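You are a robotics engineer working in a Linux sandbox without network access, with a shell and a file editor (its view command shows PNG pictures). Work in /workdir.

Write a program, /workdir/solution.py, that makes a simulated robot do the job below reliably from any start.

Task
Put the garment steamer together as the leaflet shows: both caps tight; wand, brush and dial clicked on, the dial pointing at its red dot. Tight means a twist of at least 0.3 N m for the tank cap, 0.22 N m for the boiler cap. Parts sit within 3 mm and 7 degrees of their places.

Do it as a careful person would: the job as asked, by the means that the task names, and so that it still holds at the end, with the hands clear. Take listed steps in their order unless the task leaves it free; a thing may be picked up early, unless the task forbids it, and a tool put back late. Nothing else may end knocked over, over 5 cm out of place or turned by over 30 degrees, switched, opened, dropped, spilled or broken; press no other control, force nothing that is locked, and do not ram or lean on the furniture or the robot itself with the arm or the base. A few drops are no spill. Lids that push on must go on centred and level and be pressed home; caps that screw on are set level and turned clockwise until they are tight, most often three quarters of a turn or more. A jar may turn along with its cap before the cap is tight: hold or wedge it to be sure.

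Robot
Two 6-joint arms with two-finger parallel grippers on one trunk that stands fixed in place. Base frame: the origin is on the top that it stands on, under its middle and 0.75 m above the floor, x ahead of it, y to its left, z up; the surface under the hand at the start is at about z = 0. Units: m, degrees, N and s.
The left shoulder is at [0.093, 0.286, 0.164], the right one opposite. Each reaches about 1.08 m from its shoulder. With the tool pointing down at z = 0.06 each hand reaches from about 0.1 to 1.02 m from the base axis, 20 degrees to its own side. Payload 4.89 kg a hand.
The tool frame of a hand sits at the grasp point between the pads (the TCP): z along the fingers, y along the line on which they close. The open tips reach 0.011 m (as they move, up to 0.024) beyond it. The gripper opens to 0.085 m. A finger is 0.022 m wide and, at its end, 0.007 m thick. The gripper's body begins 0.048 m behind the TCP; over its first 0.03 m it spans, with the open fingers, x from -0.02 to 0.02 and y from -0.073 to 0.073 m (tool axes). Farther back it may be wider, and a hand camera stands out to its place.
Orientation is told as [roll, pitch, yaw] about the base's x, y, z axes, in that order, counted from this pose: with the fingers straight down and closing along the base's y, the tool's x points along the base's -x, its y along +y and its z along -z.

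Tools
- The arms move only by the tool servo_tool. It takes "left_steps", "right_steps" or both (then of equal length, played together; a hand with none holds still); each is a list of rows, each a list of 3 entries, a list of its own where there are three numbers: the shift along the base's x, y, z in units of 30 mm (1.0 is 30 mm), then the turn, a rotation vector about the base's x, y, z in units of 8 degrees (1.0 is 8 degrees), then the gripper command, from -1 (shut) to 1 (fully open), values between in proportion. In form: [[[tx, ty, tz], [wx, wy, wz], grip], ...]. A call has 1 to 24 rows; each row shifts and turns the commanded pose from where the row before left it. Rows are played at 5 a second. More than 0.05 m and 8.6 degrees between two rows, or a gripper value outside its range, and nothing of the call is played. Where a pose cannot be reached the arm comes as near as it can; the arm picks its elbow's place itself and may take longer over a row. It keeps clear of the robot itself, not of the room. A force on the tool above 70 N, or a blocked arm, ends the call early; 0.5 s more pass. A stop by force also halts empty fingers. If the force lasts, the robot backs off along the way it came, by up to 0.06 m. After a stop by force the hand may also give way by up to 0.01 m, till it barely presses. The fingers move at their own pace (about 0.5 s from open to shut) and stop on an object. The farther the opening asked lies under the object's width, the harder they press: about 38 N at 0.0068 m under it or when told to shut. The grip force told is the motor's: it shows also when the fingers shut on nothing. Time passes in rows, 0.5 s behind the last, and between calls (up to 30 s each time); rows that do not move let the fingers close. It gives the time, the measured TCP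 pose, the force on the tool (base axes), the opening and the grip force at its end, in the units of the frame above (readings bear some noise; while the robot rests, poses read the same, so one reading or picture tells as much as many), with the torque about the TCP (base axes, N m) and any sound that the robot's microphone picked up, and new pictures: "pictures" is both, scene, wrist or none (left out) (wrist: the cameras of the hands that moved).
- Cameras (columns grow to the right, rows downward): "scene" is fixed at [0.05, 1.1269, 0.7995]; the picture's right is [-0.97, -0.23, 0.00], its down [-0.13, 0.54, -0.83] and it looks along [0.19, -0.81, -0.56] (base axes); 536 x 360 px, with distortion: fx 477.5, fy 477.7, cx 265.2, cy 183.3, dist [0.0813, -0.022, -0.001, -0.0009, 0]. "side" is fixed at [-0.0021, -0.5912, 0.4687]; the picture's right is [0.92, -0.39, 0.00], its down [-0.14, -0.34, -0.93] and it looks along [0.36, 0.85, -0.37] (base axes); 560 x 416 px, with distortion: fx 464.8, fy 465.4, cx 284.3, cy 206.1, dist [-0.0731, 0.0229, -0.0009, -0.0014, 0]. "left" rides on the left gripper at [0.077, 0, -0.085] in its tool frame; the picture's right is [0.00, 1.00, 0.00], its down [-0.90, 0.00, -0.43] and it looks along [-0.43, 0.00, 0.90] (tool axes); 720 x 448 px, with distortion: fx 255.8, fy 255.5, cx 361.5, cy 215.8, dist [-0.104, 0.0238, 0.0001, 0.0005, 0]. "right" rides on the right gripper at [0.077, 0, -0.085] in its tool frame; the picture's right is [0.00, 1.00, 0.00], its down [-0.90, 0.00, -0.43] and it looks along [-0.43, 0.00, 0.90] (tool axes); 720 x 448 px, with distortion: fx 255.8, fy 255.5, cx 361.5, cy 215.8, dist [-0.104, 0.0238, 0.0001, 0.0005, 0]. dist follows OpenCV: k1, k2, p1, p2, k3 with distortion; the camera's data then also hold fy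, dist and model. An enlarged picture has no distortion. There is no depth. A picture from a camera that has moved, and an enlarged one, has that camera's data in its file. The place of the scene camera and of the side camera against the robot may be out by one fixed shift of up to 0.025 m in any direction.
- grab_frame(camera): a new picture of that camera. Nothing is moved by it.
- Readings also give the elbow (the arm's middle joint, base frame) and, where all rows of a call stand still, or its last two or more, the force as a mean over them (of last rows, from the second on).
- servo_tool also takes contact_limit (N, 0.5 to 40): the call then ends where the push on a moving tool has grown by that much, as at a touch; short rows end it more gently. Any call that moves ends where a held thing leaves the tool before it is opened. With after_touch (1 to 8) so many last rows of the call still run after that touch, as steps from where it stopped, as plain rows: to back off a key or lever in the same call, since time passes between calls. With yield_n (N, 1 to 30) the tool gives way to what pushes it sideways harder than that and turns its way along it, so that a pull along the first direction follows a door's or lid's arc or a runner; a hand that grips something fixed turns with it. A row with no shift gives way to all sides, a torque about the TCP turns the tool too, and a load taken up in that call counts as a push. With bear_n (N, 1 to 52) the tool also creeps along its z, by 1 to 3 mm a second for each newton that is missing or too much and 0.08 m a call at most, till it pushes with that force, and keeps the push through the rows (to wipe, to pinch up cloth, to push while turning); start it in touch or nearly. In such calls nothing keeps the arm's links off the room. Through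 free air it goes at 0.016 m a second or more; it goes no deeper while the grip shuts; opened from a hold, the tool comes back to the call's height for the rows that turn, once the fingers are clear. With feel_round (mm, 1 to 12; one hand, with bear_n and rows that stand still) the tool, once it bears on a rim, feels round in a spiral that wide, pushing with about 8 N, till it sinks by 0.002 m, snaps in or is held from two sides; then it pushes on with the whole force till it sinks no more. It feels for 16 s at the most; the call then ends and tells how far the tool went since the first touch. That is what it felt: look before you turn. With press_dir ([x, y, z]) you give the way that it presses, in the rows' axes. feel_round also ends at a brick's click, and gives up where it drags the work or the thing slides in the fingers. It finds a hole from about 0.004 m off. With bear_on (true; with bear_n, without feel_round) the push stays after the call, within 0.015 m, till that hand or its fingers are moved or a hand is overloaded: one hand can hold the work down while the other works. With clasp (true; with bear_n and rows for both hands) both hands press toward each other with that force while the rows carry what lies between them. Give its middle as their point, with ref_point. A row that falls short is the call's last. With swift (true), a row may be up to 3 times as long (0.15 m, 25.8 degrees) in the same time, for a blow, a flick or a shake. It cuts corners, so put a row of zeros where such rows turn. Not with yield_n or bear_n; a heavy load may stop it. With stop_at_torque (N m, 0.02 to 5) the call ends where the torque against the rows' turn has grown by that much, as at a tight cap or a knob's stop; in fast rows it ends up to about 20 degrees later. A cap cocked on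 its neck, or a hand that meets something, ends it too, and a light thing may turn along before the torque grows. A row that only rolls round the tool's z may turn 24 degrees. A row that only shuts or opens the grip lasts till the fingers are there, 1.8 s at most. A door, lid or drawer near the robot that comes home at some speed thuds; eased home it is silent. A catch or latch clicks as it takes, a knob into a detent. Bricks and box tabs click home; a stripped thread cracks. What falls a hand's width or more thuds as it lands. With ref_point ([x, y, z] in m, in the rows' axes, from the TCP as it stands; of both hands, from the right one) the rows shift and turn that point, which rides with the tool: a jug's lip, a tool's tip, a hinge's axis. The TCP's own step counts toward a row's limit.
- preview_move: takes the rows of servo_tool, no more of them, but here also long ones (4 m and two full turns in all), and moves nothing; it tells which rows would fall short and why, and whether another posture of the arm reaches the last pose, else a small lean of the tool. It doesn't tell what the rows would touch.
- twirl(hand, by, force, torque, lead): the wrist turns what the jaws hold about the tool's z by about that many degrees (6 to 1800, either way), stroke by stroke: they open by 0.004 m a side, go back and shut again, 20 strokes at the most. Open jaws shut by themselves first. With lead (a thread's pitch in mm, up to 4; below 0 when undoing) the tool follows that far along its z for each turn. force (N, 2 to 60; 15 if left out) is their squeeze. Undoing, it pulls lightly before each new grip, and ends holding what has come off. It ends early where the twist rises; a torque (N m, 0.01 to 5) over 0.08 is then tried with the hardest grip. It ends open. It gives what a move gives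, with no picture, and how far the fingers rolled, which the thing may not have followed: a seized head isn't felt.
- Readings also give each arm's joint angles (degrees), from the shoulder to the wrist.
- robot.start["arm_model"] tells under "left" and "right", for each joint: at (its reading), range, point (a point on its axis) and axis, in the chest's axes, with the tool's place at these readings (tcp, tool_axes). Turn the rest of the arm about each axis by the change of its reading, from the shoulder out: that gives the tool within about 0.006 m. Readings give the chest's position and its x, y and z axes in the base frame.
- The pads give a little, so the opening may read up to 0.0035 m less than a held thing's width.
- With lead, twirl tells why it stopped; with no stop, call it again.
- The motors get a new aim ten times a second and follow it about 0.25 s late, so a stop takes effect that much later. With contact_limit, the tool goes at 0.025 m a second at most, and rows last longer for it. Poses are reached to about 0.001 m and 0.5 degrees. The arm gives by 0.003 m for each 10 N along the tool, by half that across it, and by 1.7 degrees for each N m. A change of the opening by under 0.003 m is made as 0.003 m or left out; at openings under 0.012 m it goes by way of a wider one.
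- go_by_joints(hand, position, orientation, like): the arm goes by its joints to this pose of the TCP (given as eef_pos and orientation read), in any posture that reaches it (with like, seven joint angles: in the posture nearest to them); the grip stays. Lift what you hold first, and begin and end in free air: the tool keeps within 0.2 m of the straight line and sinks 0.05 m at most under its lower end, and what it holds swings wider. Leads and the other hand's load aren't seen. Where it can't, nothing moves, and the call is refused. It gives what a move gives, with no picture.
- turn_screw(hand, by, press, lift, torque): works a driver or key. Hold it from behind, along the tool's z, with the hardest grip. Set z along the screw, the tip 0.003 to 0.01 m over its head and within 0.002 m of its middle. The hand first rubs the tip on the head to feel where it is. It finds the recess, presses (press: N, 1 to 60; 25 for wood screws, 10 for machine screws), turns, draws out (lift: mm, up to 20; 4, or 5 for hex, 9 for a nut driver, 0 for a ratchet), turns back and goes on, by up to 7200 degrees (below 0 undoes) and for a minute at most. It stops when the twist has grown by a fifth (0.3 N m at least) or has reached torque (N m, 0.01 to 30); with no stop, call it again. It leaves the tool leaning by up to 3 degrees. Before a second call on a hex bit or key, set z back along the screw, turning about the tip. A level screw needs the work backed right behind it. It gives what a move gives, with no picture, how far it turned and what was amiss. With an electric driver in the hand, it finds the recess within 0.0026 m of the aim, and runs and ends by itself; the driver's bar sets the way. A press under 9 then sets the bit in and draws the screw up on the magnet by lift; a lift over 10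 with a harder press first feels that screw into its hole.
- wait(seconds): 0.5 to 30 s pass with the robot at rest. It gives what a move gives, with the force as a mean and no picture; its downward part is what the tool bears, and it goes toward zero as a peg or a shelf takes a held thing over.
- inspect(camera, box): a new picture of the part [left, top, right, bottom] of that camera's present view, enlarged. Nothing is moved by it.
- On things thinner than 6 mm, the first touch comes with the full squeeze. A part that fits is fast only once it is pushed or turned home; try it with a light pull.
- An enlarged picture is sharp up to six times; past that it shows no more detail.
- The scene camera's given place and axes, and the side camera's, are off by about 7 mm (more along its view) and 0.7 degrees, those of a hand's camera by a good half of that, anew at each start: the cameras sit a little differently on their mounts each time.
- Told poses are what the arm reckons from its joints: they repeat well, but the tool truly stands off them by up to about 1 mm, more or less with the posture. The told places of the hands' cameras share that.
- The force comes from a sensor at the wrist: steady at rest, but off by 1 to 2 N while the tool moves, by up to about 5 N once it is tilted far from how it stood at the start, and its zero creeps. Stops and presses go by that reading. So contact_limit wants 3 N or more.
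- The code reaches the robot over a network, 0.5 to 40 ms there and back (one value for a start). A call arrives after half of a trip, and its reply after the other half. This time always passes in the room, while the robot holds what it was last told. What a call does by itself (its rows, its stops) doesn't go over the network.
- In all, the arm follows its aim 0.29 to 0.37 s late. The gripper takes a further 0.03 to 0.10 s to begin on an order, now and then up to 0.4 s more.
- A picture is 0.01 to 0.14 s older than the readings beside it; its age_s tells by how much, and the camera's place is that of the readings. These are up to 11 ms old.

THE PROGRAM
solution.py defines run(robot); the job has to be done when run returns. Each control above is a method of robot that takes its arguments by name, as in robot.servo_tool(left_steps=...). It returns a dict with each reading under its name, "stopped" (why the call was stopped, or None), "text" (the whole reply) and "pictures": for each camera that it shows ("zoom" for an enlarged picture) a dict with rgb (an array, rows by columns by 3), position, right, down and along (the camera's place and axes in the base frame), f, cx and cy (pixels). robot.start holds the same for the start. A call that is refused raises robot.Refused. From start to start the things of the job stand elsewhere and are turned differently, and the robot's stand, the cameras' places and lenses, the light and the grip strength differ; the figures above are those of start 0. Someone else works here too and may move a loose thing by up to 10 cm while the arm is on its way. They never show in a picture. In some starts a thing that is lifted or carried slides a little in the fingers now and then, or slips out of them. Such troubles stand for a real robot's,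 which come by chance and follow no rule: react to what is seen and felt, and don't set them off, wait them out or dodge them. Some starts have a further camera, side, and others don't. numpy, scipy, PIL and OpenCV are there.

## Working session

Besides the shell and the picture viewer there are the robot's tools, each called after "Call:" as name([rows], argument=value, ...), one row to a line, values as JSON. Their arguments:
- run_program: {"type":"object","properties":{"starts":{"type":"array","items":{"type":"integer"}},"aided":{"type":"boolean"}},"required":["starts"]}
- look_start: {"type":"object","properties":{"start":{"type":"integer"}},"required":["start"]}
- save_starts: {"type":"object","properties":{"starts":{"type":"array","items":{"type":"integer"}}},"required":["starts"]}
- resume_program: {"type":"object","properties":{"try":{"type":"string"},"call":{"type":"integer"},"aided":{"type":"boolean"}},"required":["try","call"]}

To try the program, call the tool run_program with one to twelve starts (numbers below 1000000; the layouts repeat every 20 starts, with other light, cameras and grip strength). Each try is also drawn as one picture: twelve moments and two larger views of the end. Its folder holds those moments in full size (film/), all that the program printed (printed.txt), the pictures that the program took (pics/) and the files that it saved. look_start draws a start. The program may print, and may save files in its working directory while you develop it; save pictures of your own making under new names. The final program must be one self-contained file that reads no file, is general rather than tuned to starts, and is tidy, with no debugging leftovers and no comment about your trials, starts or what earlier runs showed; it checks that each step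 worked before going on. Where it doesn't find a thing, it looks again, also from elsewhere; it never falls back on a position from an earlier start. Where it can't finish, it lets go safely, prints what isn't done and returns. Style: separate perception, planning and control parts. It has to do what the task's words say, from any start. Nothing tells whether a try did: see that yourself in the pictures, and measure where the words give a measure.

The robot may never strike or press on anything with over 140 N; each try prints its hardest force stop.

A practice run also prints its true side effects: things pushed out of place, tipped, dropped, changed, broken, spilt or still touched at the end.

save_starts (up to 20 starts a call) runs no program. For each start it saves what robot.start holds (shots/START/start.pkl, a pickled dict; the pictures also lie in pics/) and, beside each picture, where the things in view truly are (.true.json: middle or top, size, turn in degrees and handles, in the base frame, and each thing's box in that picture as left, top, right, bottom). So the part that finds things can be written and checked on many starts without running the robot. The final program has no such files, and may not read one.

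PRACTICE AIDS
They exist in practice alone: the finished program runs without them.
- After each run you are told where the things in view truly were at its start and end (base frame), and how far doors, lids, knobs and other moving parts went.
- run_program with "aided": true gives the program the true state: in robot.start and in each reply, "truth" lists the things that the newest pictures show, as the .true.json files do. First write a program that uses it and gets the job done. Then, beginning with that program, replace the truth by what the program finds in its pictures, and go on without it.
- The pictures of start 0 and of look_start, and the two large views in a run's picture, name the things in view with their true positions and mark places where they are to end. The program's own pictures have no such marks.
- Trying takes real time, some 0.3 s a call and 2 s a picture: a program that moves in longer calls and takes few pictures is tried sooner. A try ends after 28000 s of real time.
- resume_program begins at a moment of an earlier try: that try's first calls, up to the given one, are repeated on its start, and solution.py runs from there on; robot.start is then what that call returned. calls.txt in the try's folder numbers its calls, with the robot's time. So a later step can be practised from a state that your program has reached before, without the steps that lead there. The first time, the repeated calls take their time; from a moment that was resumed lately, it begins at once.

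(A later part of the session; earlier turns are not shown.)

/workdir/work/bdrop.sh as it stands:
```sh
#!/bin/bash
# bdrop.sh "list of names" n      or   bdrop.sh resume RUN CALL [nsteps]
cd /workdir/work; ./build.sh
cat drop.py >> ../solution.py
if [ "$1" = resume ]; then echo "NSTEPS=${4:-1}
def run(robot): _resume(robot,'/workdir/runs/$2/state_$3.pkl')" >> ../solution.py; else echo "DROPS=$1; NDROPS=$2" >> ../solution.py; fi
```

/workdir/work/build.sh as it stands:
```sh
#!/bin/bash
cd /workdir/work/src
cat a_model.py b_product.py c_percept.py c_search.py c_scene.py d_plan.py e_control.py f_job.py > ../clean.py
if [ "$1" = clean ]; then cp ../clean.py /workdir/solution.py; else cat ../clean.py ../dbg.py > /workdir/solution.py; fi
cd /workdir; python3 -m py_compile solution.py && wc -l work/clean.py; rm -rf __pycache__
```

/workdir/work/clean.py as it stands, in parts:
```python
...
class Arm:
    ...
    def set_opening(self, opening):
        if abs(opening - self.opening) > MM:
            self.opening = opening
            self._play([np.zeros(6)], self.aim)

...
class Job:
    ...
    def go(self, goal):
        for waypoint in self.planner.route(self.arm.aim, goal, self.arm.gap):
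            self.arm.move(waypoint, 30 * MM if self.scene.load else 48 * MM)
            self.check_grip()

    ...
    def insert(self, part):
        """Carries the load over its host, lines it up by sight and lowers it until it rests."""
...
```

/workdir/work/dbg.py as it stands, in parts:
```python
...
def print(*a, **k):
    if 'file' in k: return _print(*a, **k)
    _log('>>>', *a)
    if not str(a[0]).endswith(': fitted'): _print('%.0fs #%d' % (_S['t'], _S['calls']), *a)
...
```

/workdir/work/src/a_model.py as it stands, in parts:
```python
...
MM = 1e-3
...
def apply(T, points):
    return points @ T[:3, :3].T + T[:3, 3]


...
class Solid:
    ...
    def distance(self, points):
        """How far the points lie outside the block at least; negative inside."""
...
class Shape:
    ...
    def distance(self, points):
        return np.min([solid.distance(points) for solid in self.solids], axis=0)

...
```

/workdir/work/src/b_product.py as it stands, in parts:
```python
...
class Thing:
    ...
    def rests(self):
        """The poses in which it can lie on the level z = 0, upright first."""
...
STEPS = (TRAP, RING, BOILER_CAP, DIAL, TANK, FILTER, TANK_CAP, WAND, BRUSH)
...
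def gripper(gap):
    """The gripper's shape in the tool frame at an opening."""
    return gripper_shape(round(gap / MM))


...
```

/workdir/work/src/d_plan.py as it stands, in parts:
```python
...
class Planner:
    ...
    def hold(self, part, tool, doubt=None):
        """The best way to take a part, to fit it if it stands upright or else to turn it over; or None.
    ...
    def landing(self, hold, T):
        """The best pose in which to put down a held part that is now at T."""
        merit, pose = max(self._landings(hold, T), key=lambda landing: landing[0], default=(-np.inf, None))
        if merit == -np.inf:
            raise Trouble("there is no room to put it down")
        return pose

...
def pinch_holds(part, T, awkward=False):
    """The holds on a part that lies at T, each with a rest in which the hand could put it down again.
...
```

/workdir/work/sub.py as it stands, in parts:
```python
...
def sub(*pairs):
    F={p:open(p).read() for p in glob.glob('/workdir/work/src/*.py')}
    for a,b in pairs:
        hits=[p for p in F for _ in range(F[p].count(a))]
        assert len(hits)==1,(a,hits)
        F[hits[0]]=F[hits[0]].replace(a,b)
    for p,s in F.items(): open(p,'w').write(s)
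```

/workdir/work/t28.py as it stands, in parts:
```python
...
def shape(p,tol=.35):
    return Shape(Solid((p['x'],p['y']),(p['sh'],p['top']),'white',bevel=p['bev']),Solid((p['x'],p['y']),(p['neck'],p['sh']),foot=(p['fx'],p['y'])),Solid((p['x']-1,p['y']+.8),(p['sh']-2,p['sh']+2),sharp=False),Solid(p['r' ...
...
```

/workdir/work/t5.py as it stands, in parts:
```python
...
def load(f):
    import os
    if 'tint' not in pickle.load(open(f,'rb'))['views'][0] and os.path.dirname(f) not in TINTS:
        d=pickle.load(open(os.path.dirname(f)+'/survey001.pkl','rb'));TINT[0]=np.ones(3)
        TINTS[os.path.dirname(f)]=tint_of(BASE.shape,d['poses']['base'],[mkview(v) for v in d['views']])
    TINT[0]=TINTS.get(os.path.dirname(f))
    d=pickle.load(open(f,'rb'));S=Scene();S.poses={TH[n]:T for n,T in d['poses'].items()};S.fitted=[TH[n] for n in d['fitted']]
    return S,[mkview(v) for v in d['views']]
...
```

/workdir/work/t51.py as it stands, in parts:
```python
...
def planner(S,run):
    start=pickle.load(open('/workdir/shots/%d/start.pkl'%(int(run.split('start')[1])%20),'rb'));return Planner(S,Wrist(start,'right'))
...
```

Call:
resume_program(try="056_start107", call=117)

```text
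start 107: the program ran to its end; ended at 415 s after 106 calls; force stops 0; side effects: none; picture: runs/062_start107/film.png
truly, at the start (base frame, m): steamer base middle [0.223, 0.058, 0.036], turned -177.0 degrees; limescale trap middle [0.245, 0.278, 0.032], turned -90.0 degrees; seal ring middle [0.223, -0.127, 0.008], turned -91.0 degrees; water tank middle [0.415, 0.25, 0.045], turned -90.0 degrees; filter cartridge middle [0.33, 0.276, 0.039], turned -90.0 degrees; boiler cap middle [0.295, -0.127, 0.022], turned -91.0 degrees; steam dial middle [0.211, 0.232, 0.012], turned -140.0 degrees; tank cap middle [0.285, 0.23, 0.02], turned -90.0 degrees; steam wand middle [0.431, -0.129, 0.072], turned -91.0 degrees; fabric brush middle [0.363, -0.128, 0.013], turned -91.0 degrees; front flap middle [0.57, 0.483, 0.295], turned to 0.0 degrees (shut 0.0, open 90.0); front flap middle [0.572, 0.487, 0.211], turned to 0.0 degrees (shut 0.0, open 90.0); front flap middle [0.575, 0.473, 0.379], turned to 0.0 degrees (shut 0.0, open 90.0); steamer leaflet middle [0.69, 0.058, 0.3], turned -90.0 degrees; front flap middle [0.578, 0.49, 0.127], turned to 0.0 degrees (shut 0.0, open 90.0); dust flap middle [0.73, -0.053, 0.132], turned to 0.0 degrees (shut 0.0, open 60.0)
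truly, at the end (base frame, m): steamer base middle [0.223, 0.056, 0.036], turned -179.0 degrees; limescale trap middle [0.209, 0.034, 0.06], turned -99.0 degrees; seal ring middle [0.209, 0.034, 0.054], turned -79.0 degrees; water tank middle [0.415, 0.25, 0.045], turned -90.0 degrees; filter cartridge middle [0.33, 0.276, 0.039], turned -90.0 degrees; boiler cap middle [0.209, 0.034, 0.075], turned -38.0 degrees; steam dial middle [0.178, 0.086, 0.059], turned -179.0 degrees; tank cap middle [0.285, 0.23, 0.02], turned -90.0 degrees; steam wand middle [0.431, -0.129, 0.072], turned -91.0 degrees; fabric brush middle [0.363, -0.128, 0.013], turned -91.0 degrees; tank tray middle [0.325, 0.25, 0.012], turned -90.0 degrees; wand tray middle [0.331, -0.128, 0.011], turned -91.0 degrees; front flap middle [0.579, 0.115, 0.127], turned to 0.0 degrees (shut 0.0, open 90.0); front flap middle [0.573, 0.116, 0.043], turned to 0.0 degrees (shut 0.0, open 90.0); bagged navy top middle [0.317, 0.477, 0.032], turned -88.0 degrees
truly, parts that move: front flap turns from 0 (shut) to 90 (open) degrees: 0 at the start, 0 to 0 on the way, 0 at the end; front flap turns from 0 (shut) to 90 (open) degrees: 0 at the start, 0 to 0 on the way, 0 at the end; front flap turns from 0 (shut) to 90 (open) degrees: 0 at the start, 0 to 0 on the way, 0 at the end; front flap turns from 0 (shut) to 90 (open) degrees: 0 at the start, 0 to 0 on the way, 0 at the end; dust flap turns from 0 (shut) to 60 (open) degrees: 0 at the start, 0 to 0 on the way, 0 at the end; front flap turns from 0 (shut) to 90 (open) degrees: 0 at the start, 0 to 0 on the way, 0 at the end; front flap turns from 0 (shut) to 90 (open) degrees: 0 at the start, 0 to 0 on the way, 0 at the end; front flap turns from 0 (shut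) to 90 (open) degrees: 0 at the start, 0 to 0 on the way, 0 at the end
(0.0, '/workdir/runs/056_start107/state_117.pkl')
dial fitted
```

```bash
cd /workdir/runs/059_start111; cut -c1-175 log.txt | sed -n '14,60p' | grep -v "servo [0-9]*  \[.*\] F .* gap 2[0-9]\.[0-9] 0.0 $" | sed -E 's/ Tz [-0-9.]+//'; ls *.jpg
```

```text
 128.3 #17 confirm limescale trap True (221.6 149.0 7.4 yaw 86.5 tilt 83.0) [0.65] o2  
 128.3 #17 hold limescale trap (221.6 149.0 7.4 yaw 86.5 tilt 83.0) lean 29 rest 0 depth 24 1s
 130.8 #18     . servo 1  [218.1, 65.3, 104.9] [0.0, 0.0, -93.2] F [-1.6, -0.2, 0.4] gap 28.4 0.1 
 133.3 #21 confirm limescale trap True (222.8 149.0 7.5 yaw 87.0 tilt 83.0) [0.74, 0.74] o3  
 135.9 #22     . servo 8 {'contact_limit': 6} [220.1, 112.8, 28.5] [0.1, 28.9, -93.2] F [0.6, 1.1, 1.2] gap 28.4 0.0 
 136.9 #23     . servo 1  [220.2, 112.7, 28.6] [0.1, 28.9, -93.2] F [0.7, 1.1, 1.6] gap 26.4 10.1 
 137.9 #24     . servo 1  [220.2, 112.7, 28.6] [0.1, 28.9, -93.2] F [0.1, 1.0, 1.7] gap 26.0 33.3 
 138.8 #25     . servo 1  [220.2, 112.7, 28.6] [0.1, 28.9, -93.2] F [0.2, 1.3, 1.4] gap 26.0 33.6 
 139.6 #26     . servo 1  [220.2, 112.7, 28.6] [0.1, 28.9, -93.2] F [0.2, 1.4, 1.9] gap 26.0 33.9 
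 140.4 #27     . servo 1  [220.2, 112.7, 28.6] [0.1, 28.9, -93.2] F [0.1, 1.0, 1.4] gap 26.0 33.3 
 140.4 #27 >>> limescale trap: it is not properly in the fingers
 141.4 #28     . servo 1  [220.2, 112.7, 28.6] [0.1, 28.9, -93.2] F [0.8, 1.2, 1.1] gap 36.0 0.2 
 143.6 #29     . servo 8 {'contact_limit': 10} [219.6, 93.5, 63.8] [0.1, 28.9, -93.2] F [-0.2, 1.1, 1.2] gap 36.0 0.0 
 145.6 #30     . servo 6  [219.7, 93.4, 280.3] [0.1, 28.9, -93.2] F [0.1, 1.2, 0.3] gap 36.0 0.1 
 148.8 #31     . servo 13  [299.7, 260.7, 280.2] [-0.3, -0.1, 0.1] F [-0.1, -0.3, 0.7] gap 36.0 0.0 
 150.5 #33     . servo 4  [400.5, 260.3, 279.6] [-0.3, 0.0, 0.0] F [-0.8, 0.1, 0.2] gap 36.0 0.1 
 152.4 #35     . servo 5  [400.2, 79.5, 279.6] [0.2, -0.1, 0.0] F [-0.6, 0.6, 0.4] gap 36.0 0.1 
 154.1 #37     . servo 4  [299.8, 80.3, 280.0] [0.1, -0.2, 0.0] F [-0.5, 0.9, 1.0] gap 36.0 0.1 
 156.0 #39     . servo 5  [299.4, -99.5, 279.8] [0.4, 0.0, 0.0] F [-0.8, 0.3, 0.7] gap 36.0 0.0 
 157.7 #41     . servo 4  [400.5, -99.9, 279.9] [0.0, 0.2, -0.1] F [-0.3, -0.1, 0.2] gap 36.0 0.0 
 157.7 #42 survey 4 missing: []
 157.7 #42   found limescale trap (222.0 149.4 8.1 yaw -93.4 tilt 83.0) 0.6
 157.7 #42 hold limescale trap (222.0 149.4 8.1 yaw -93.4 tilt 83.0) lean 29 rest 0 depth 26 1s
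 190.9 #43     . servo 13  [216.7, 65.4, 279.9] [0.0, -0.2, -93.4] F [0.1, 0.0, 0.3] gap 36.0 0.0 
 192.6 #44     . servo 5  [216.7, 66.1, 103.9] [-0.1, -0.2, -93.3] F [-1.0, 0.0, 0.6] gap 36.0 0.0 
 192.6 #45 confirm limescale trap True (221.3 149.2 7.2 yaw -94.3 tilt 83.0) [0.63] o5  
 192.6 #45 hold limescale trap (221.3 149.2 7.2 yaw -94.3 tilt 83.0) lean 38 rest 0 depth 33 2s
 195.2 #46     . servo 1  [217.0, 65.9, 104.1] [-0.1, -0.1, -93.3] F [-0.9, 0.2, 0.3] gap 28.0 0.1 
 197.2 #47     . servo 6  [216.7, 97.5, 104.8] [0.2, 38.1, -94.1] F [0.0, 0.2, 2.0] gap 28.0 0.1 
 198.0 #49 confirm limescale trap True (222.1 149.3 7.6 yaw -93.5 tilt 83.0) [0.71, 0.76] o6  
 200.8 #50     . servo 9 {'contact_limit': 6} [221.1, 125.3, 27.7] [-0.5, 38.0, -94.0] F [-0.3, 0.3, 2.6] gap 28.0 0.1 
 203.0 #52     . servo 1  [221.1, 125.3, 27.7] [-0.5, 38.0, -93.5] F [-1.1, 0.5, 2.2] gap 18.8 0.0 
 204.1 #53     . servo 1  [221.1, 125.3, 27.7] [-0.5, 38.0, -93.5] F [-1.0, 0.6, 2.4] gap 16.8 9.2 
 204.9 #54     . servo 1  [221.1, 125.3, 27.7] [-0.5, 38.0, -93.5] F [-1.2, 0.4, 2.4] gap 16.8 34.3 
 205.7 #55     . servo 1  [221.1, 125.3, 27.7] [-0.5, 38.0, -93.5] F [-1.1, 0.1, 2.4] gap 16.8 35.2 
 205.7 #55 >>> limescale trap: there is no room to put it down
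 208.3 #56     . servo 9 {'contact_limit': 10} [219.1, 100.5, 59.4] [-0.5, 38.0, -93.5] F [0.2, 1.0, 1.3] gap 16.8 34.8 
 208.3 #56 >>> limescale trap: there is no room to put it down
 210.9 #57     . servo 9 {'contact_limit': 10} [217.4, 76.4, 91.4] [-0.5, 38.0, -93.5] F [0.3, 1.4, 1.1] gap 16.8 34.6 
 210.9 #57 >>> limescale trap: there is no room to put it down
 213.4 #58     . servo 8 {'contact_limit': 10} [215.7, 51.6, 121.8] [-0.5, 38.0, -93.5] F [0.4, 1.4, 1.4] gap 16.8 34.6 
 213.4 #58 >>> limescale trap: there is no room to put it down
 215.8 #59     . servo 8 {'contact_limit': 10} [213.9, 26.5, 153.5] [-0.5, 38.0, -93.5] F [0.2, 1.0, 0.8] gap 16.8 34.7 
o002_limescale_trap.jpg
o003_limescale_trap.jpg
o005_limescale_trap.jpg
o006_limescale_trap.jpg
```

```bash
cd /workdir/work; cat > /tmp/ed.py <<'E'
import sys; sys.path.insert(0,'/workdir/work')
from sub import sub
sub(
('''    If it is not to be fitted from this hold, `rest` is the pose in which it is to be put down.
    """''','''    If it is not to be fitted from this hold, `rest` is the way up that it is to be put down,
    and `landing` the place for that, once one is chosen.
    """'''),
('''    rest: np.ndarray = None
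''','''    rest: np.ndarray = None
    landing: np.ndarray = None
'''),
('''        arm.set_opening(hold.grip.open_gap)
        self.go(stand_off''','''        if hold.rest is not None:
            hold.landing = self.planner.landing(hold, scene.poses[part])
        arm.set_opening(hold.grip.open_gap)
        self.go(stand_off'''),
('''        landing = self.planner.landing(load, arm.pose @ load.pose)
        at_origin = np.allclose(landing[:, 3], self.scene.origins[load.part][:, 3])
''','''        landing = self.planner.landing(load, arm.pose @ load.pose) if load.landing is None else load.landing
        at_origin = np.allclose(landing[:, 3], self.scene.origins[load.part][:, 3])
'''),
('''    shut, opened = gripper(grip.held_gap), gripper(grip.open_gap)
''','''    shut, closing, opened = gripper(grip.held_gap), gripper((grip.width + 3) * MM), gripper(grip.open_gap)
'''),
('''                and all(opened.distance''','''                and closing.distance(apply(trial.pose, shape.skin)).min() > 0
                and all(opened.distance'''))
E
python3 /tmp/ed.py; ./build.sh; awk 'length>120' clean.py
cat > t54.py <<'E'
from t5 import *
old={};exec(''.join(open('src_v10/'+f).read() for f in 'a_model.py b_product.py c_percept.py c_search.py c_scene.py d_plan.py'.split()),old)
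for part,op in zip(STEPS,old['STEPS']):
    o=[]
    for r in part.rests[:4]:
        for aw in (False,True): o.append('%d/%d'%(len(pinch_holds(part,r,aw)),len(old['pinch_holds'](op,r,aw))))
    print(part.name,*o,flush=True)
E
timeout 400 python3 t54.py
```

```text
1861 work/clean.py
limescale trap 330/520 1084/1090 144/144 500/500 76/100 704/704 70/98 698/702
seal ring 40/40 64/64
boiler cap 88/88 312/312 88/88 330/330 16/16 246/246 16/16 246/246
dial 72/72 168/168 72/72 212/212 14/14 168/168 14/14 168/168
water tank 22/22 234/234 22/22 194/194 32/32 114/114 38/38 242/242
filter 304/512 1072/1174 144/144 564/564 65/80 796/796 62/76 832/836
tank cap 88/88 312/312 88/88 330/330 16/16 258/258 16/16 258/258
wand 64/72 216/216 160/160 703/703 62/72 600/612 38/38 488/488
brush 18/18 150/150 18/18 156/156 46/46 225/225 44/44 148/148
```

```bash
cd /workdir/work; cp -r src src_v11; ./bdrop.sh "['limescale trap','boiler cap','dial','water tank','filter','tank cap','brush']" 2
```

```text
1861 work/clean.py
```

Call:
run_program(starts=[120,121,122,123,124,125,126,127,128,129,130,132])

```text
start 120: the program ran to its end; ended at 801 s after 402 calls; force stops 0; side effects: none; picture: runs/063_start120/film.png
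truly, at the start (base frame, m): steamer base middle [0.32, 0.087, 0.036], turned 159.0 degrees; limescale trap middle [0.245, 0.328, 0.032], turned -90.0 degrees; seal ring middle [0.219, -0.068, 0.008], turned -91.0 degrees; water tank middle [0.415, 0.3, 0.045], turned -90.0 degrees; filter cartridge middle [0.33, 0.326, 0.039], turned -90.0 degrees; boiler cap middle [0.287, -0.051, 0.022], turned 80.0 degrees; steam dial middle [0.211, 0.282, 0.012], turned -140.0 degrees; tank cap middle [0.285, 0.28, 0.02], turned -90.0 degrees; steam wand middle [0.427, -0.07, 0.072], turned -91.0 degrees; fabric brush middle [0.359, -0.069, 0.013], turned -91.0 degrees; front flap middle [0.57, 0.533, 0.295], turned to 0.0 degrees (shut 0.0, open 90.0); front flap middle [0.572, 0.537, 0.211], turned to 0.0 degrees (shut 0.0, open 90.0); front flap middle [0.575, 0.523, 0.379], turned to 0.0 degrees (shut 0.0, open 90.0); front flap middle [0.578, 0.54, 0.127], turned to 0.0 degrees (shut 0.0, open 90.0); steamer leaflet middle [0.69, 0.108, 0.3], turned -90.0 degrees; front flap middle [0.569, 0.506, 0.462], turned to 0.0 degrees (shut 0.0, open 90.0)
truly, at the end (base frame, m): steamer base middle [0.319, 0.085, 0.036], turned 153.0 degrees; limescale trap middle [0.297, 0.071, 0.06], turned -116.0 degrees; seal ring middle [0.297, 0.073, 0.054], turned -108.0 degrees; water tank middle [0.373, 0.059, 0.091], turned 154.0 degrees; filter cartridge middle [0.373, 0.059, 0.112], turned -105.0 degrees; boiler cap middle [0.296, 0.072, 0.075], turned -122.0 degrees; steam dial middle [0.292, 0.133, 0.059], turned 153.0 degrees; tank cap middle [0.373, 0.059, 0.137], turned 17.0 degrees; steam wand middle [0.243, 0.099, 0.118], turned 153.0 degrees; fabric brush middle [0.245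, 0.103, 0.18], turned 152.0 degrees; wand tray middle [0.327, -0.069, 0.011], turned -91.0 degrees; tank tray middle [0.325, 0.3, 0.012], turned -90.0 degrees; front flap middle [0.579, 0.165, 0.127], turned to 0.0 degrees (shut 0.0, open 90.0); front flap middle [0.573, 0.166, 0.043], turned to 0.0 degrees (shut 0.0, open 90.0); steamer leaflet middle [0.69, 0.108, 0.3], turned -90.0 degrees
truly, parts that move: front flap turns from 0 (shut) to 90 (open) degrees: 0 at the start, 0 to 0 on the way, 0 at the end; front flap turns from 0 (shut) to 90 (open) degrees: 0 at the start, 0 to 0 on the way, 0 at the end; front flap turns from 0 (shut) to 90 (open) degrees: 0 at the start, 0 to 0 on the way, 0 at the end; front flap turns from 0 (shut) to 90 (open) degrees: 0 at the start, 0 to 0 on the way, 0 at the end; front flap turns from 0 (shut) to 90 (open) degrees: 0 at the start, 0 to 0 on the way, 0 at the end; front flap turns from 0 (shut) to 90 (open) degrees: 0 at the start, 0 to 0 on the way, 0 at the end; front flap turns from 0 (shut) to 90 (open) degrees: 0 at the start, 0 to 0 on the way, 0 at the end; front flap turns from 0 (shut) to 90 (open) degrees: 0 at the start, 0 to 0 on the way, 0 at the end
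134s #86 boiler cap: it does not lie as it seemed to
315s #142 DROPPED dial (250.6 213.2 115.3 yaw -159.8 tilt 0.3)
315s #142 dial: it is not properly in the fingers
489s #251 DROPPED tank cap (305.9 38.6 159.4 yaw -78.0 tilt 0.1)
489s #251 tank cap: it is not properly in the fingers
801s #402 The steamer is put together.

start 121: the program ran to its end; ended at 1064 s after 515 calls; force stops 0; side effects: none; picture: runs/063_start121/film.png
truly, at the start (base frame, m): steamer base middle [0.322, 0.104, 0.036], turned 71.0 degrees; limescale trap middle [0.245, 0.328, 0.032], turned -90.0 degrees; seal ring middle [0.221, -0.084, 0.008], turned -92.0 degrees; water tank middle [0.415, 0.3, 0.045], turned -90.0 degrees; filter cartridge middle [0.33, 0.326, 0.039], turned -90.0 degrees; boiler cap middle [0.293, -0.086, 0.022], turned -92.0 degrees; steam dial middle [0.211, 0.282, 0.012], turned -140.0 degrees; tank cap middle [0.285, 0.28, 0.02], turned -90.0 degrees; steam wand middle [0.429, -0.09, 0.072], turned -92.0 degrees; fabric brush middle [0.361, -0.088, 0.013], turned -92.0 degrees; front flap middle [0.575, 0.523, 0.379], turned to 0.0 degrees (shut 0.0, open 90.0); front flap middle [0.57, 0.533, 0.295], turned to 0.0 degrees (shut 0.0, open 90.0); front flap middle [0.569, 0.506, 0.462], turned to 0.0 degrees (shut 0.0, open 90.0); front flap middle [0.572, 0.537, 0.211], turned to 0.0 degrees (shut 0.0, open 90.0); front flap middle [0.569, 0.498, 0.546], turned to 0.0 degrees (shut 0.0, open 90.0); front flap middle [0.578, 0.54, 0.127], turned to 0.0 degrees (shut 0.0, open 90.0)
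truly, at the end (base frame, m): steamer base middle [0.322, 0.103, 0.036], turned 69.0 degrees; limescale trap middle [0.306, 0.123, 0.06], turned -109.0 degrees; seal ring middle [0.306, 0.124, 0.054], turned -82.0 degrees; water tank middle [0.301, 0.047, 0.091], turned 71.0 degrees; filter cartridge middle [0.301, 0.047, 0.112], turned -101.0 degrees; boiler cap middle [0.307, 0.124, 0.075], turned 96.0 degrees; steam dial middle [0.366, 0.135, 0.059], turned 69.0 degrees; tank cap middle [0.301, 0.047, 0.137], turned 141.0 degrees; steam wand middle [0.328, 0.18, 0.118], turned 70.0 degrees; fabric brush middle [0.524, 0.43, 0.009], turned -89.0 degrees; steamer leaflet middle [0.69, 0.108, 0.3], turned -90.0 degrees; wand tray middle [0.329, -0.087, 0.011], turned -92.0 degrees; front flap middle [0.579, 0.165, 0.127], turned to 0.0 degrees (shut 0.0, open 90.0)
truly, parts that move: front flap turns from 0 (shut) to 90 (open) degrees: 0 at the start, 0 to 0 on the way, 0 at the end; front flap turns from 0 (shut) to 90 (open) degrees: 0 at the start, 0 to 0 on the way, 0 at the end; front flap turns from 0 (shut) to 90 (open) degrees: 0 at the start, 0 to 0 on the way, 0 at the end; front flap turns from 0 (shut) to 90 (open) degrees: 0 at the start, 0 to 0 on the way, 0 at the end; front flap turns from 0 (shut) to 90 (open) degrees: 0 at the start, 0 to 0 on the way, 0 at the end; front flap turns from 0 (shut) to 90 (open) degrees: 0 at the start, 0 to 0 on the way, 0 at the end; front flap turns from 0 (shut) to 90 (open) degrees: 0 at the start, 0 to 0 on the way, 0 at the end; front flap turns from 0 (shut) to 90 (open) degrees: 0 at the start, 0 to 0 on the way, 0 at the end
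81s #41 DROPPED limescale trap (236.8 152.3 47.6 yaw -5.9 tilt 0.3)
81s #41 limescale trap: it is not properly in the fingers
426s #224 DROPPED tank cap (258.2 127.0 158.5 yaw 69.2 tilt 0.4)
426s #224 tank cap: it is not properly in the fingers
712s #361 brush: it is not properly in the fingers
861s #419 brush: it does not go on
975s #470 brush: it does not go on
1010s #498 brush: stopped in row 1 (right hand): the held thing left the tool; the commanded pose is now the measured one
1026s #512 brush: there is no free place to look from
1059s #513 brush: there is no free place to look from
1063s #514 Stopped: gave up on the brush
1064s #515 Not done: brush

start 122: the program ran to its end; ended at 646 s after 323 calls; force stops 0; side effects: none; picture: runs/063_start122/film.png
truly, at the start (base frame, m): steamer base middle [0.294, 0.108, 0.036], turned -108.0 degrees; limescale trap middle [0.245, 0.328, 0.032], turned -90.0 degrees; seal ring middle [0.217, -0.1, 0.008], turned -90.0 degrees; water tank middle [0.415, 0.3, 0.045], turned -90.0 degrees; filter cartridge middle [0.33, 0.326, 0.039], turned -90.0 degrees; boiler cap middle [0.289, -0.1, 0.022], turned -90.0 degrees; steam dial middle [0.211, 0.282, 0.012], turned -140.0 degrees; tank cap middle [0.285, 0.28, 0.02], turned -90.0 degrees; steam wand middle [0.425, -0.1, 0.072], turned -90.0 degrees; fabric brush middle [0.357, -0.1, 0.013], turned -90.0 degrees; front flap middle [0.57, 0.533, 0.295], turned to 0.0 degrees (shut 0.0, open 90.0); front flap middle [0.572, 0.537, 0.211], turned to 0.0 degrees (shut 0.0, open 90.0); front flap middle [0.575, 0.523, 0.379], turned to 0.0 degrees (shut 0.0, open 90.0); front flap middle [0.569, 0.506, 0.462], turned to 0.0 degrees (shut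 0.0, open 90.0); front flap middle [0.578, 0.54, 0.127], turned to 0.0 degrees (shut 0.0, open 90.0); steamer leaflet middle [0.69, 0.108, 0.3], turned -90.0 degrees
truly, at the end (base frame, m): steamer base middle [0.293, 0.107, 0.036], turned -110.0 degrees; limescale trap middle [0.308, 0.087, 0.06], turned -118.0 degrees; seal ring middle [0.308, 0.085, 0.054], turned -81.0 degrees; water tank middle [0.313, 0.163, 0.091], turned -109.0 degrees; filter cartridge middle [0.312, 0.163, 0.112], turned -118.0 degrees; boiler cap middle [0.308, 0.086, 0.075], turned 144.0 degrees; steam dial middle [0.249, 0.075, 0.059], turned -111.0 degrees; tank cap middle [0.313, 0.163, 0.137], turned -135.0 degrees; steam wand middle [0.288, 0.03, 0.118], turned -110.0 degrees; fabric brush middle [0.284, 0.032, 0.18], turned -110.0 degrees; wand tray middle [0.325, -0.1, 0.011], turned -90.0 degrees; front flap middle [0.579, 0.165, 0.127], turned to 0.0 degrees (shut 0.0, open 90.0); tank tray middle [0.325, 0.3, 0.012], turned -90.0 degrees; front flap middle [0.573, 0.166, 0.043], turned to 0.0 degrees (shut 0.0, open 90.0); steamer leaflet middle [0.69, 0.108, 0.3], turned -90.0 degrees; bagged grey top middle [0.279, -0.341, 0.033], turned -91.0 degrees
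truly, parts that move: front flap turns from 0 (shut) to 90 (open) degrees: 0 at the start, 0 to 0 on the way, 0 at the end; front flap turns from 0 (shut) to 90 (open) degrees: 0 at the start, 0 to 0 on the way, 0 at the end; front flap turns from 0 (shut) to 90 (open) degrees: 0 at the start, 0 to 0 on the way, 0 at the end; front flap turns from 0 (shut) to 90 (open) degrees: 0 at the start, 0 to 0 on the way, 0 at the end; front flap turns from 0 (shut) to 90 (open) degrees: 0 at the start, 0 to 0 on the way, 0 at the end; front flap turns from 0 (shut) to 90 (open) degrees: 0 at the start, 0 to 0 on the way, 0 at the end; front flap turns from 0 (shut) to 90 (open) degrees: 0 at the start, 0 to 0 on the way, 0 at the end; front flap turns from 0 (shut) to 90 (open) degrees: 0 at the start, 0 to 0 on the way, 0 at the end
81s #41 DROPPED limescale trap (242.5 282.3 76.9 yaw -2.3 tilt 0.1)
81s #41 limescale trap: it is not properly in the fingers
215s #122 DROPPED boiler cap (282.6 -74.7 95.2 yaw 35.8 tilt 0.2)
215s #122 boiler cap: it is not properly in the fingers
646s #323 The steamer is put together.

start 123: the program ran to its end; ended at 1310 s after 610 calls; force stops 0; side effects: none; picture: runs/063_start123/film.png
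truly, at the start (base frame, m): steamer base middle [0.204, 0.108, 0.036], turned 23.0 degrees; limescale trap middle [0.245, 0.328, 0.032], turned -90.0 degrees; seal ring middle [0.224, -0.094, 0.008], turned -176.0 degrees; water tank middle [0.415, 0.3, 0.045], turned -90.0 degrees; filter cartridge middle [0.33, 0.326, 0.039], turned -90.0 degrees; boiler cap middle [0.291, -0.053, 0.022], turned -17.0 degrees; steam dial middle [0.211, 0.282, 0.012], turned -140.0 degrees; tank cap middle [0.285, 0.28, 0.02], turned -90.0 degrees; steam wand middle [0.433, -0.088, 0.072], turned -94.0 degrees; fabric brush middle [0.364, -0.083, 0.013], turned -94.0 degrees; front flap middle [0.57, 0.533, 0.295], turned to 0.0 degrees (shut 0.0, open 90.0); front flap middle [0.572, 0.537, 0.211], turned to 0.0 degrees (shut 0.0, open 90.0); front flap middle [0.575, 0.523, 0.379], turned to 0.0 degrees (shut 0.0, open 90.0); front flap middle [0.578, 0.54, 0.127], turned to 0.0 degrees (shut 0.0, open 90.0); steamer leaflet middle [0.69, 0.108, 0.3], turned -90.0 degrees; front flap middle [0.569, 0.506, 0.462], turned to 0.0 degrees (shut 0.0, open 90.0)
truly, at the end (base frame, m): steamer base middle [0.202, 0.108, 0.036], turned 20.0 degrees; limescale trap middle [0.208, 0.134, 0.06], turned -29.0 degrees; seal ring middle [0.207, 0.133, 0.054], turned -155.0 degrees; water tank middle [0.146, 0.088, 0.091], turned 20.0 degrees; filter cartridge middle [0.145, 0.087, 0.112], turned -89.0 degrees; boiler cap middle [0.208, 0.134, 0.075], turned 159.0 degrees; steam dial middle [0.255, 0.095, 0.059], turned 20.0 degrees; tank cap middle [0.146, 0.088, 0.137], turned 54.0 degrees; steam wand middle [0.264, 0.154, 0.118], turned 20.0 degrees; fabric brush middle [0.29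, -0.053, 0.015], turned -180.0 degrees; wand tray middle [0.333, -0.081, 0.011], turned -94.0 degrees; bagged black top middle [0.307, -0.334, 0.014], turned -92.0 degrees; bagged grey top middle [0.279, -0.341, 0.033], turned -91.0 degrees; bagged light blue top middle [0.279, -0.372, 0.048], turned -88.0 degrees; front flap middle [0.579, 0.165, 0.127], turned to 0.0 degrees (shut 0.0, open 90.0); bagged rainbow top middle [0.335, -0.412, 0.065], turned -93.0 degrees
truly, parts that move: front flap turns from 0 (shut) to 90 (open) degrees: 0 at the start, 0 to 0 on the way, 0 at the end; front flap turns from 0 (shut) to 90 (open) degrees: 0 at the start, 0 to 0 on the way, 0 at the end; front flap turns from 0 (shut) to 90 (open) degrees: 0 at the start, 0 to 0 on the way, 0 at the end; front flap turns from 0 (shut) to 90 (open) degrees: 0 at the start, 0 to 0 on the way, 0 at the end; front flap turns from 0 (shut) to 90 (open) degrees: 0 at the start, 0 to 0 on the way, 0 at the end; front flap turns from 0 (shut) to 90 (open) degrees: 0 at the start, 0 to 0 on the way, 0 at the end; front flap turns from 0 (shut) to 90 (open) degrees: 0 at the start, 0 to 0 on the way, 0 at the end; front flap turns from 0 (shut) to 90 (open) degrees: 0 at the start, 0 to 0 on the way, 0 at the end
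79s #41 DROPPED limescale trap (135.3 132.2 87.3 yaw -6.4 tilt 0.2)
79s #41 limescale trap: it is not properly in the fingers
237s #104 limescale trap: its seat cannot be reached with this hold
677s #339 DROPPED brush (358.3 1.5 203.1 yaw -56.5 tilt 0.3)
677s #339 brush: it is not properly in the fingers
821s #396 brush: it does not go on
940s #447 brush: it does not go on
1058s #498 brush: it does not go on
1176s #549 brush: it does not go on
1295s #600 brush: it does not go on
1298s #601 Stopped: gave up on the brush
1310s #610 Not done: brush

start 124: the program ran to its end; ended at 1118 s after 553 calls; force stops 0; side effects: none; picture: runs/063_start124/film.png
truly, at the start (base frame, m): steamer base middle [0.304, 0.106, 0.036], turned -64.0 degrees; limescale trap middle [0.245, 0.328, 0.032], turned -90.0 degrees; seal ring middle [0.225, -0.084, 0.008], turned -89.0 degrees; water tank middle [0.415, 0.3, 0.045], turned -90.0 degrees; filter cartridge middle [0.33, 0.326, 0.039], turned -90.0 degrees; boiler cap middle [0.297, -0.083, 0.022], turned -89.0 degrees; steam dial middle [0.211, 0.282, 0.012], turned -140.0 degrees; tank cap middle [0.285, 0.28, 0.02], turned -90.0 degrees; steam wand middle [0.433, -0.081, 0.072], turned -89.0 degrees; fabric brush middle [0.364, -0.082, 0.013], turned -89.0 degrees; front flap middle [0.57, 0.533, 0.295], turned to 0.0 degrees (shut 0.0, open 90.0); front flap middle [0.575, 0.523, 0.379], turned to 0.0 degrees (shut 0.0, open 90.0); front flap middle [0.569, 0.506, 0.462], turned to 0.0 degrees (shut 0.0, open 90.0); front flap middle [0.572, 0.537, 0.211], turned to 0.0 degrees (shut 0.0, open 90.0); front flap middle [0.569, 0.498, 0.546], turned to 0.0 degrees (shut 0.0, open 90.0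); mailer box lid middle [0.718, 0.533, 0.334], turned to -0.0 degrees (shut 0.0, open 112.0)
truly, at the end (base frame, m): steamer base middle [0.304, 0.105, 0.036], turned -66.0 degrees; limescale trap middle [0.33, 0.102, 0.06], turned -106.0 degrees; seal ring middle [0.33, 0.101, 0.054], turned -106.0 degrees; water tank middle [0.279, 0.16, 0.091], turned -65.0 degrees; filter cartridge middle [0.279, 0.161, 0.112], turned -95.0 degrees; boiler cap middle [0.33, 0.102, 0.075], turned -44.0 degrees; steam dial middle [0.295, 0.052, 0.059], turned -65.0 degrees; tank cap middle [0.279, 0.16, 0.137], turned -138.0 degrees; steam wand middle [0.354, 0.047, 0.118], turned -66.0 degrees; fabric brush middle [0.451, 0.19, 0.009], turned 121.0 degrees; front flap middle [0.579, 0.165, 0.127], turned to 0.0 degrees (shut 0.0, open 90.0); front flap middle [0.573, 0.166, 0.043], turned to 0.0 degrees (shut 0.0, open 90.0); tank tray middle [0.325, 0.3, 0.012], turned -90.0 degrees; mailer box lid middle [0.721, 0.166, 0.082], turned to -0.0 degrees (shut 0.0, open 112.0); mailer box middle [0.727, 0.164, 0.126], turned -90.0 degrees; mailer box middle [0.721, 0.166, 0.042], turned -90.0 degrees
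truly, parts that move: front flap turns from 0 (shut) to 90 (open) degrees: 0 at the start, 0 to 0 on the way, 0 at the end; front flap turns from 0 (shut) to 90 (open) degrees: 0 at the start, 0 to 0 on the way, 0 at the end; front flap turns from 0 (shut) to 90 (open) degrees: 0 at the start, 0 to 0 on the way, 0 at the end; front flap turns from 0 (shut) to 90 (open) degrees: 0 at the start, 0 to 0 on the way, 0 at the end; front flap turns from 0 (shut) to 90 (open) degrees: 0 at the start, 0 to 0 on the way, 0 at the end; mailer box lid turns from 0 (shut) to 112 (open) degrees: -0 at the start, -0 to -0 on the way, -0 at the end; front flap turns from 0 (shut) to 90 (open) degrees: 0 at the start, 0 to 0 on the way, 0 at the end; front flap turns from 0 (shut) to 90 (open) degrees: 0 at the start, 0 to 0 on the way, 0 at the end
250s #119 DROPPED dial (240.3 231.5 115.1 yaw -114.7 tilt 0.1)
250s #119 dial: it is not properly in the fingers
549s #286 DROPPED brush (360.7 -46.3 202.6 yaw -84.2 tilt 0.1)
549s #286 brush: it is not properly in the fingers
684s #339 brush: it does not go on
790s #390 brush: it does not go on
894s #441 brush: it does not go on
999s #492 brush: it does not go on
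1102s #543 brush: it does not go on
1105s #544 Stopped: gave up on the brush
1118s #553 Not done: brush

start 125: the program ran to its end; ended at 446 s after 205 calls; force stops 0; side effects: none; picture: runs/063_start125/film.png
truly, at the start (base frame, m): steamer base middle [0.242, 0.126, 0.036], turned -179.0 degrees; limescale trap middle [0.245, 0.328, 0.032], turned -90.0 degrees; seal ring middle [0.227, -0.088, 0.008], turned -93.0 degrees; water tank middle [0.415, 0.3, 0.045], turned -90.0 degrees; filter cartridge middle [0.33, 0.326, 0.039], turned -90.0 degrees; boiler cap middle [0.298, -0.075, 0.022], turned -93.0 degrees; steam dial middle [0.211, 0.282, 0.012], turned -140.0 degrees; tank cap middle [0.285, 0.28, 0.02], turned -90.0 degrees; steam wand middle [0.434, -0.097, 0.072], turned -93.0 degrees; fabric brush middle [0.366, -0.094, 0.013], turned -93.0 degrees; front flap middle [0.57, 0.533, 0.295], turned to 0.0 degrees (shut 0.0, open 90.0); front flap middle [0.572, 0.537, 0.211], turned to 0.0 degrees (shut 0.0, open 90.0); front flap middle [0.575, 0.523, 0.379], turned to 0.0 degrees (shut 0.0, open 90.0); steamer leaflet middle [0.698, 0.104, 0.3], turned -90.0 degrees; front flap middle [0.578, 0.54, 0.127], turned to 0.0 degrees (shut 0.0, open 90.0); front flap middle [0.569, 0.506, 0.462], turned to 0.0 degrees (shut 0.0, open 90.0)
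truly, at the end (base frame, m): steamer base middle [0.242, 0.125, 0.036], turned -179.0 degrees; limescale trap middle [0.229, 0.103, 0.06], turned -108.0 degrees; seal ring middle [0.228, 0.102, 0.054], turned -80.0 degrees; water tank middle [0.521, 0.217, 0.028], turned -180.0 degrees; filter cartridge middle [0.33, 0.326, 0.039], turned -90.0 degrees; boiler cap middle [0.228, 0.102, 0.075], turned 110.0 degrees; steam dial middle [0.196, 0.154, 0.059], turned -179.0 degrees; tank cap middle [0.285, 0.28, 0.02], turned -90.0 degrees; steam wand middle [0.434, -0.097, 0.072], turned -93.0 degrees; fabric brush middle [0.366, -0.094, 0.013], turned -93.0 degrees; front flap middle [0.588, 0.161, 0.127], turned to 0.0 degrees (shut 0.0, open 90.0); front flap middle [0.581, 0.162, 0.043], turned to 0.0 degrees (shut 0.0, open 90.0); steamer leaflet middle [0.698, 0.104, 0.3], turned -90.0 degrees; mailer box lid middle [0.736, 0.16, 0.166], turned to -0.0 degrees (shut 0.0, open 112.0); dust flap middle [0.739, 0.328, 0.132], turned to 0.0 degrees (shut 0.0, open 60.0); mailer box middle [0.736, 0.16, 0.126], turned -90.0 degrees
truly, parts that move: front flap turns from 0 (shut) to 90 (open) degrees: 0 at the start, 0 to 0 on the way, 0 at the end; front flap turns from 0 (shut) to 90 (open) degrees: 0 at the start, 0 to 0 on the way, 0 at the end; front flap turns from 0 (shut) to 90 (open) degrees: 0 at the start, 0 to 0 on the way, 0 at the end; front flap turns from 0 (shut) to 90 (open) degrees: 0 at the start, 0 to 0 on the way, 0 at the end; front flap turns from 0 (shut) to 90 (open) degrees: 0 at the start, 0 to 0 on the way, 0 at the end; front flap turns from 0 (shut) to 90 (open) degrees: 0 at the start, 0 to 0 on the way, 0 at the end; front flap turns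 from 0 (shut) to 90 (open) degrees: 0 at the start, 0 to 0 on the way, 0 at the end; front flap turns from 0 (shut) to 90 (open) degrees: 0 at the start, 0 to 0 on the way, 0 at the end
82s #41 DROPPED limescale trap (207.1 219.8 87.2 yaw -3.8 tilt 0.3)
82s #41 limescale trap: it is not properly in the fingers
361s #174 DROPPED water tank (347.5 146.6 88.7 yaw -143.4 tilt 0.2)
361s #174 water tank: it is not properly in the fingers
411s #191 water tank: it cannot be reached
418s #194 water tank: it cannot be reached
425s #197 water tank: it cannot be reached
433s #200 water tank: it cannot be reached
439s #203 water tank: it cannot be reached
444s #204 Stopped: gave up on the water tank
446s #205 Not done: water tank, filter, tank cap, wand, brush

start 126: the program ran to its end; ended at 739 s after 391 calls; force stops 0; side effects: none; picture: runs/063_start126/film.png
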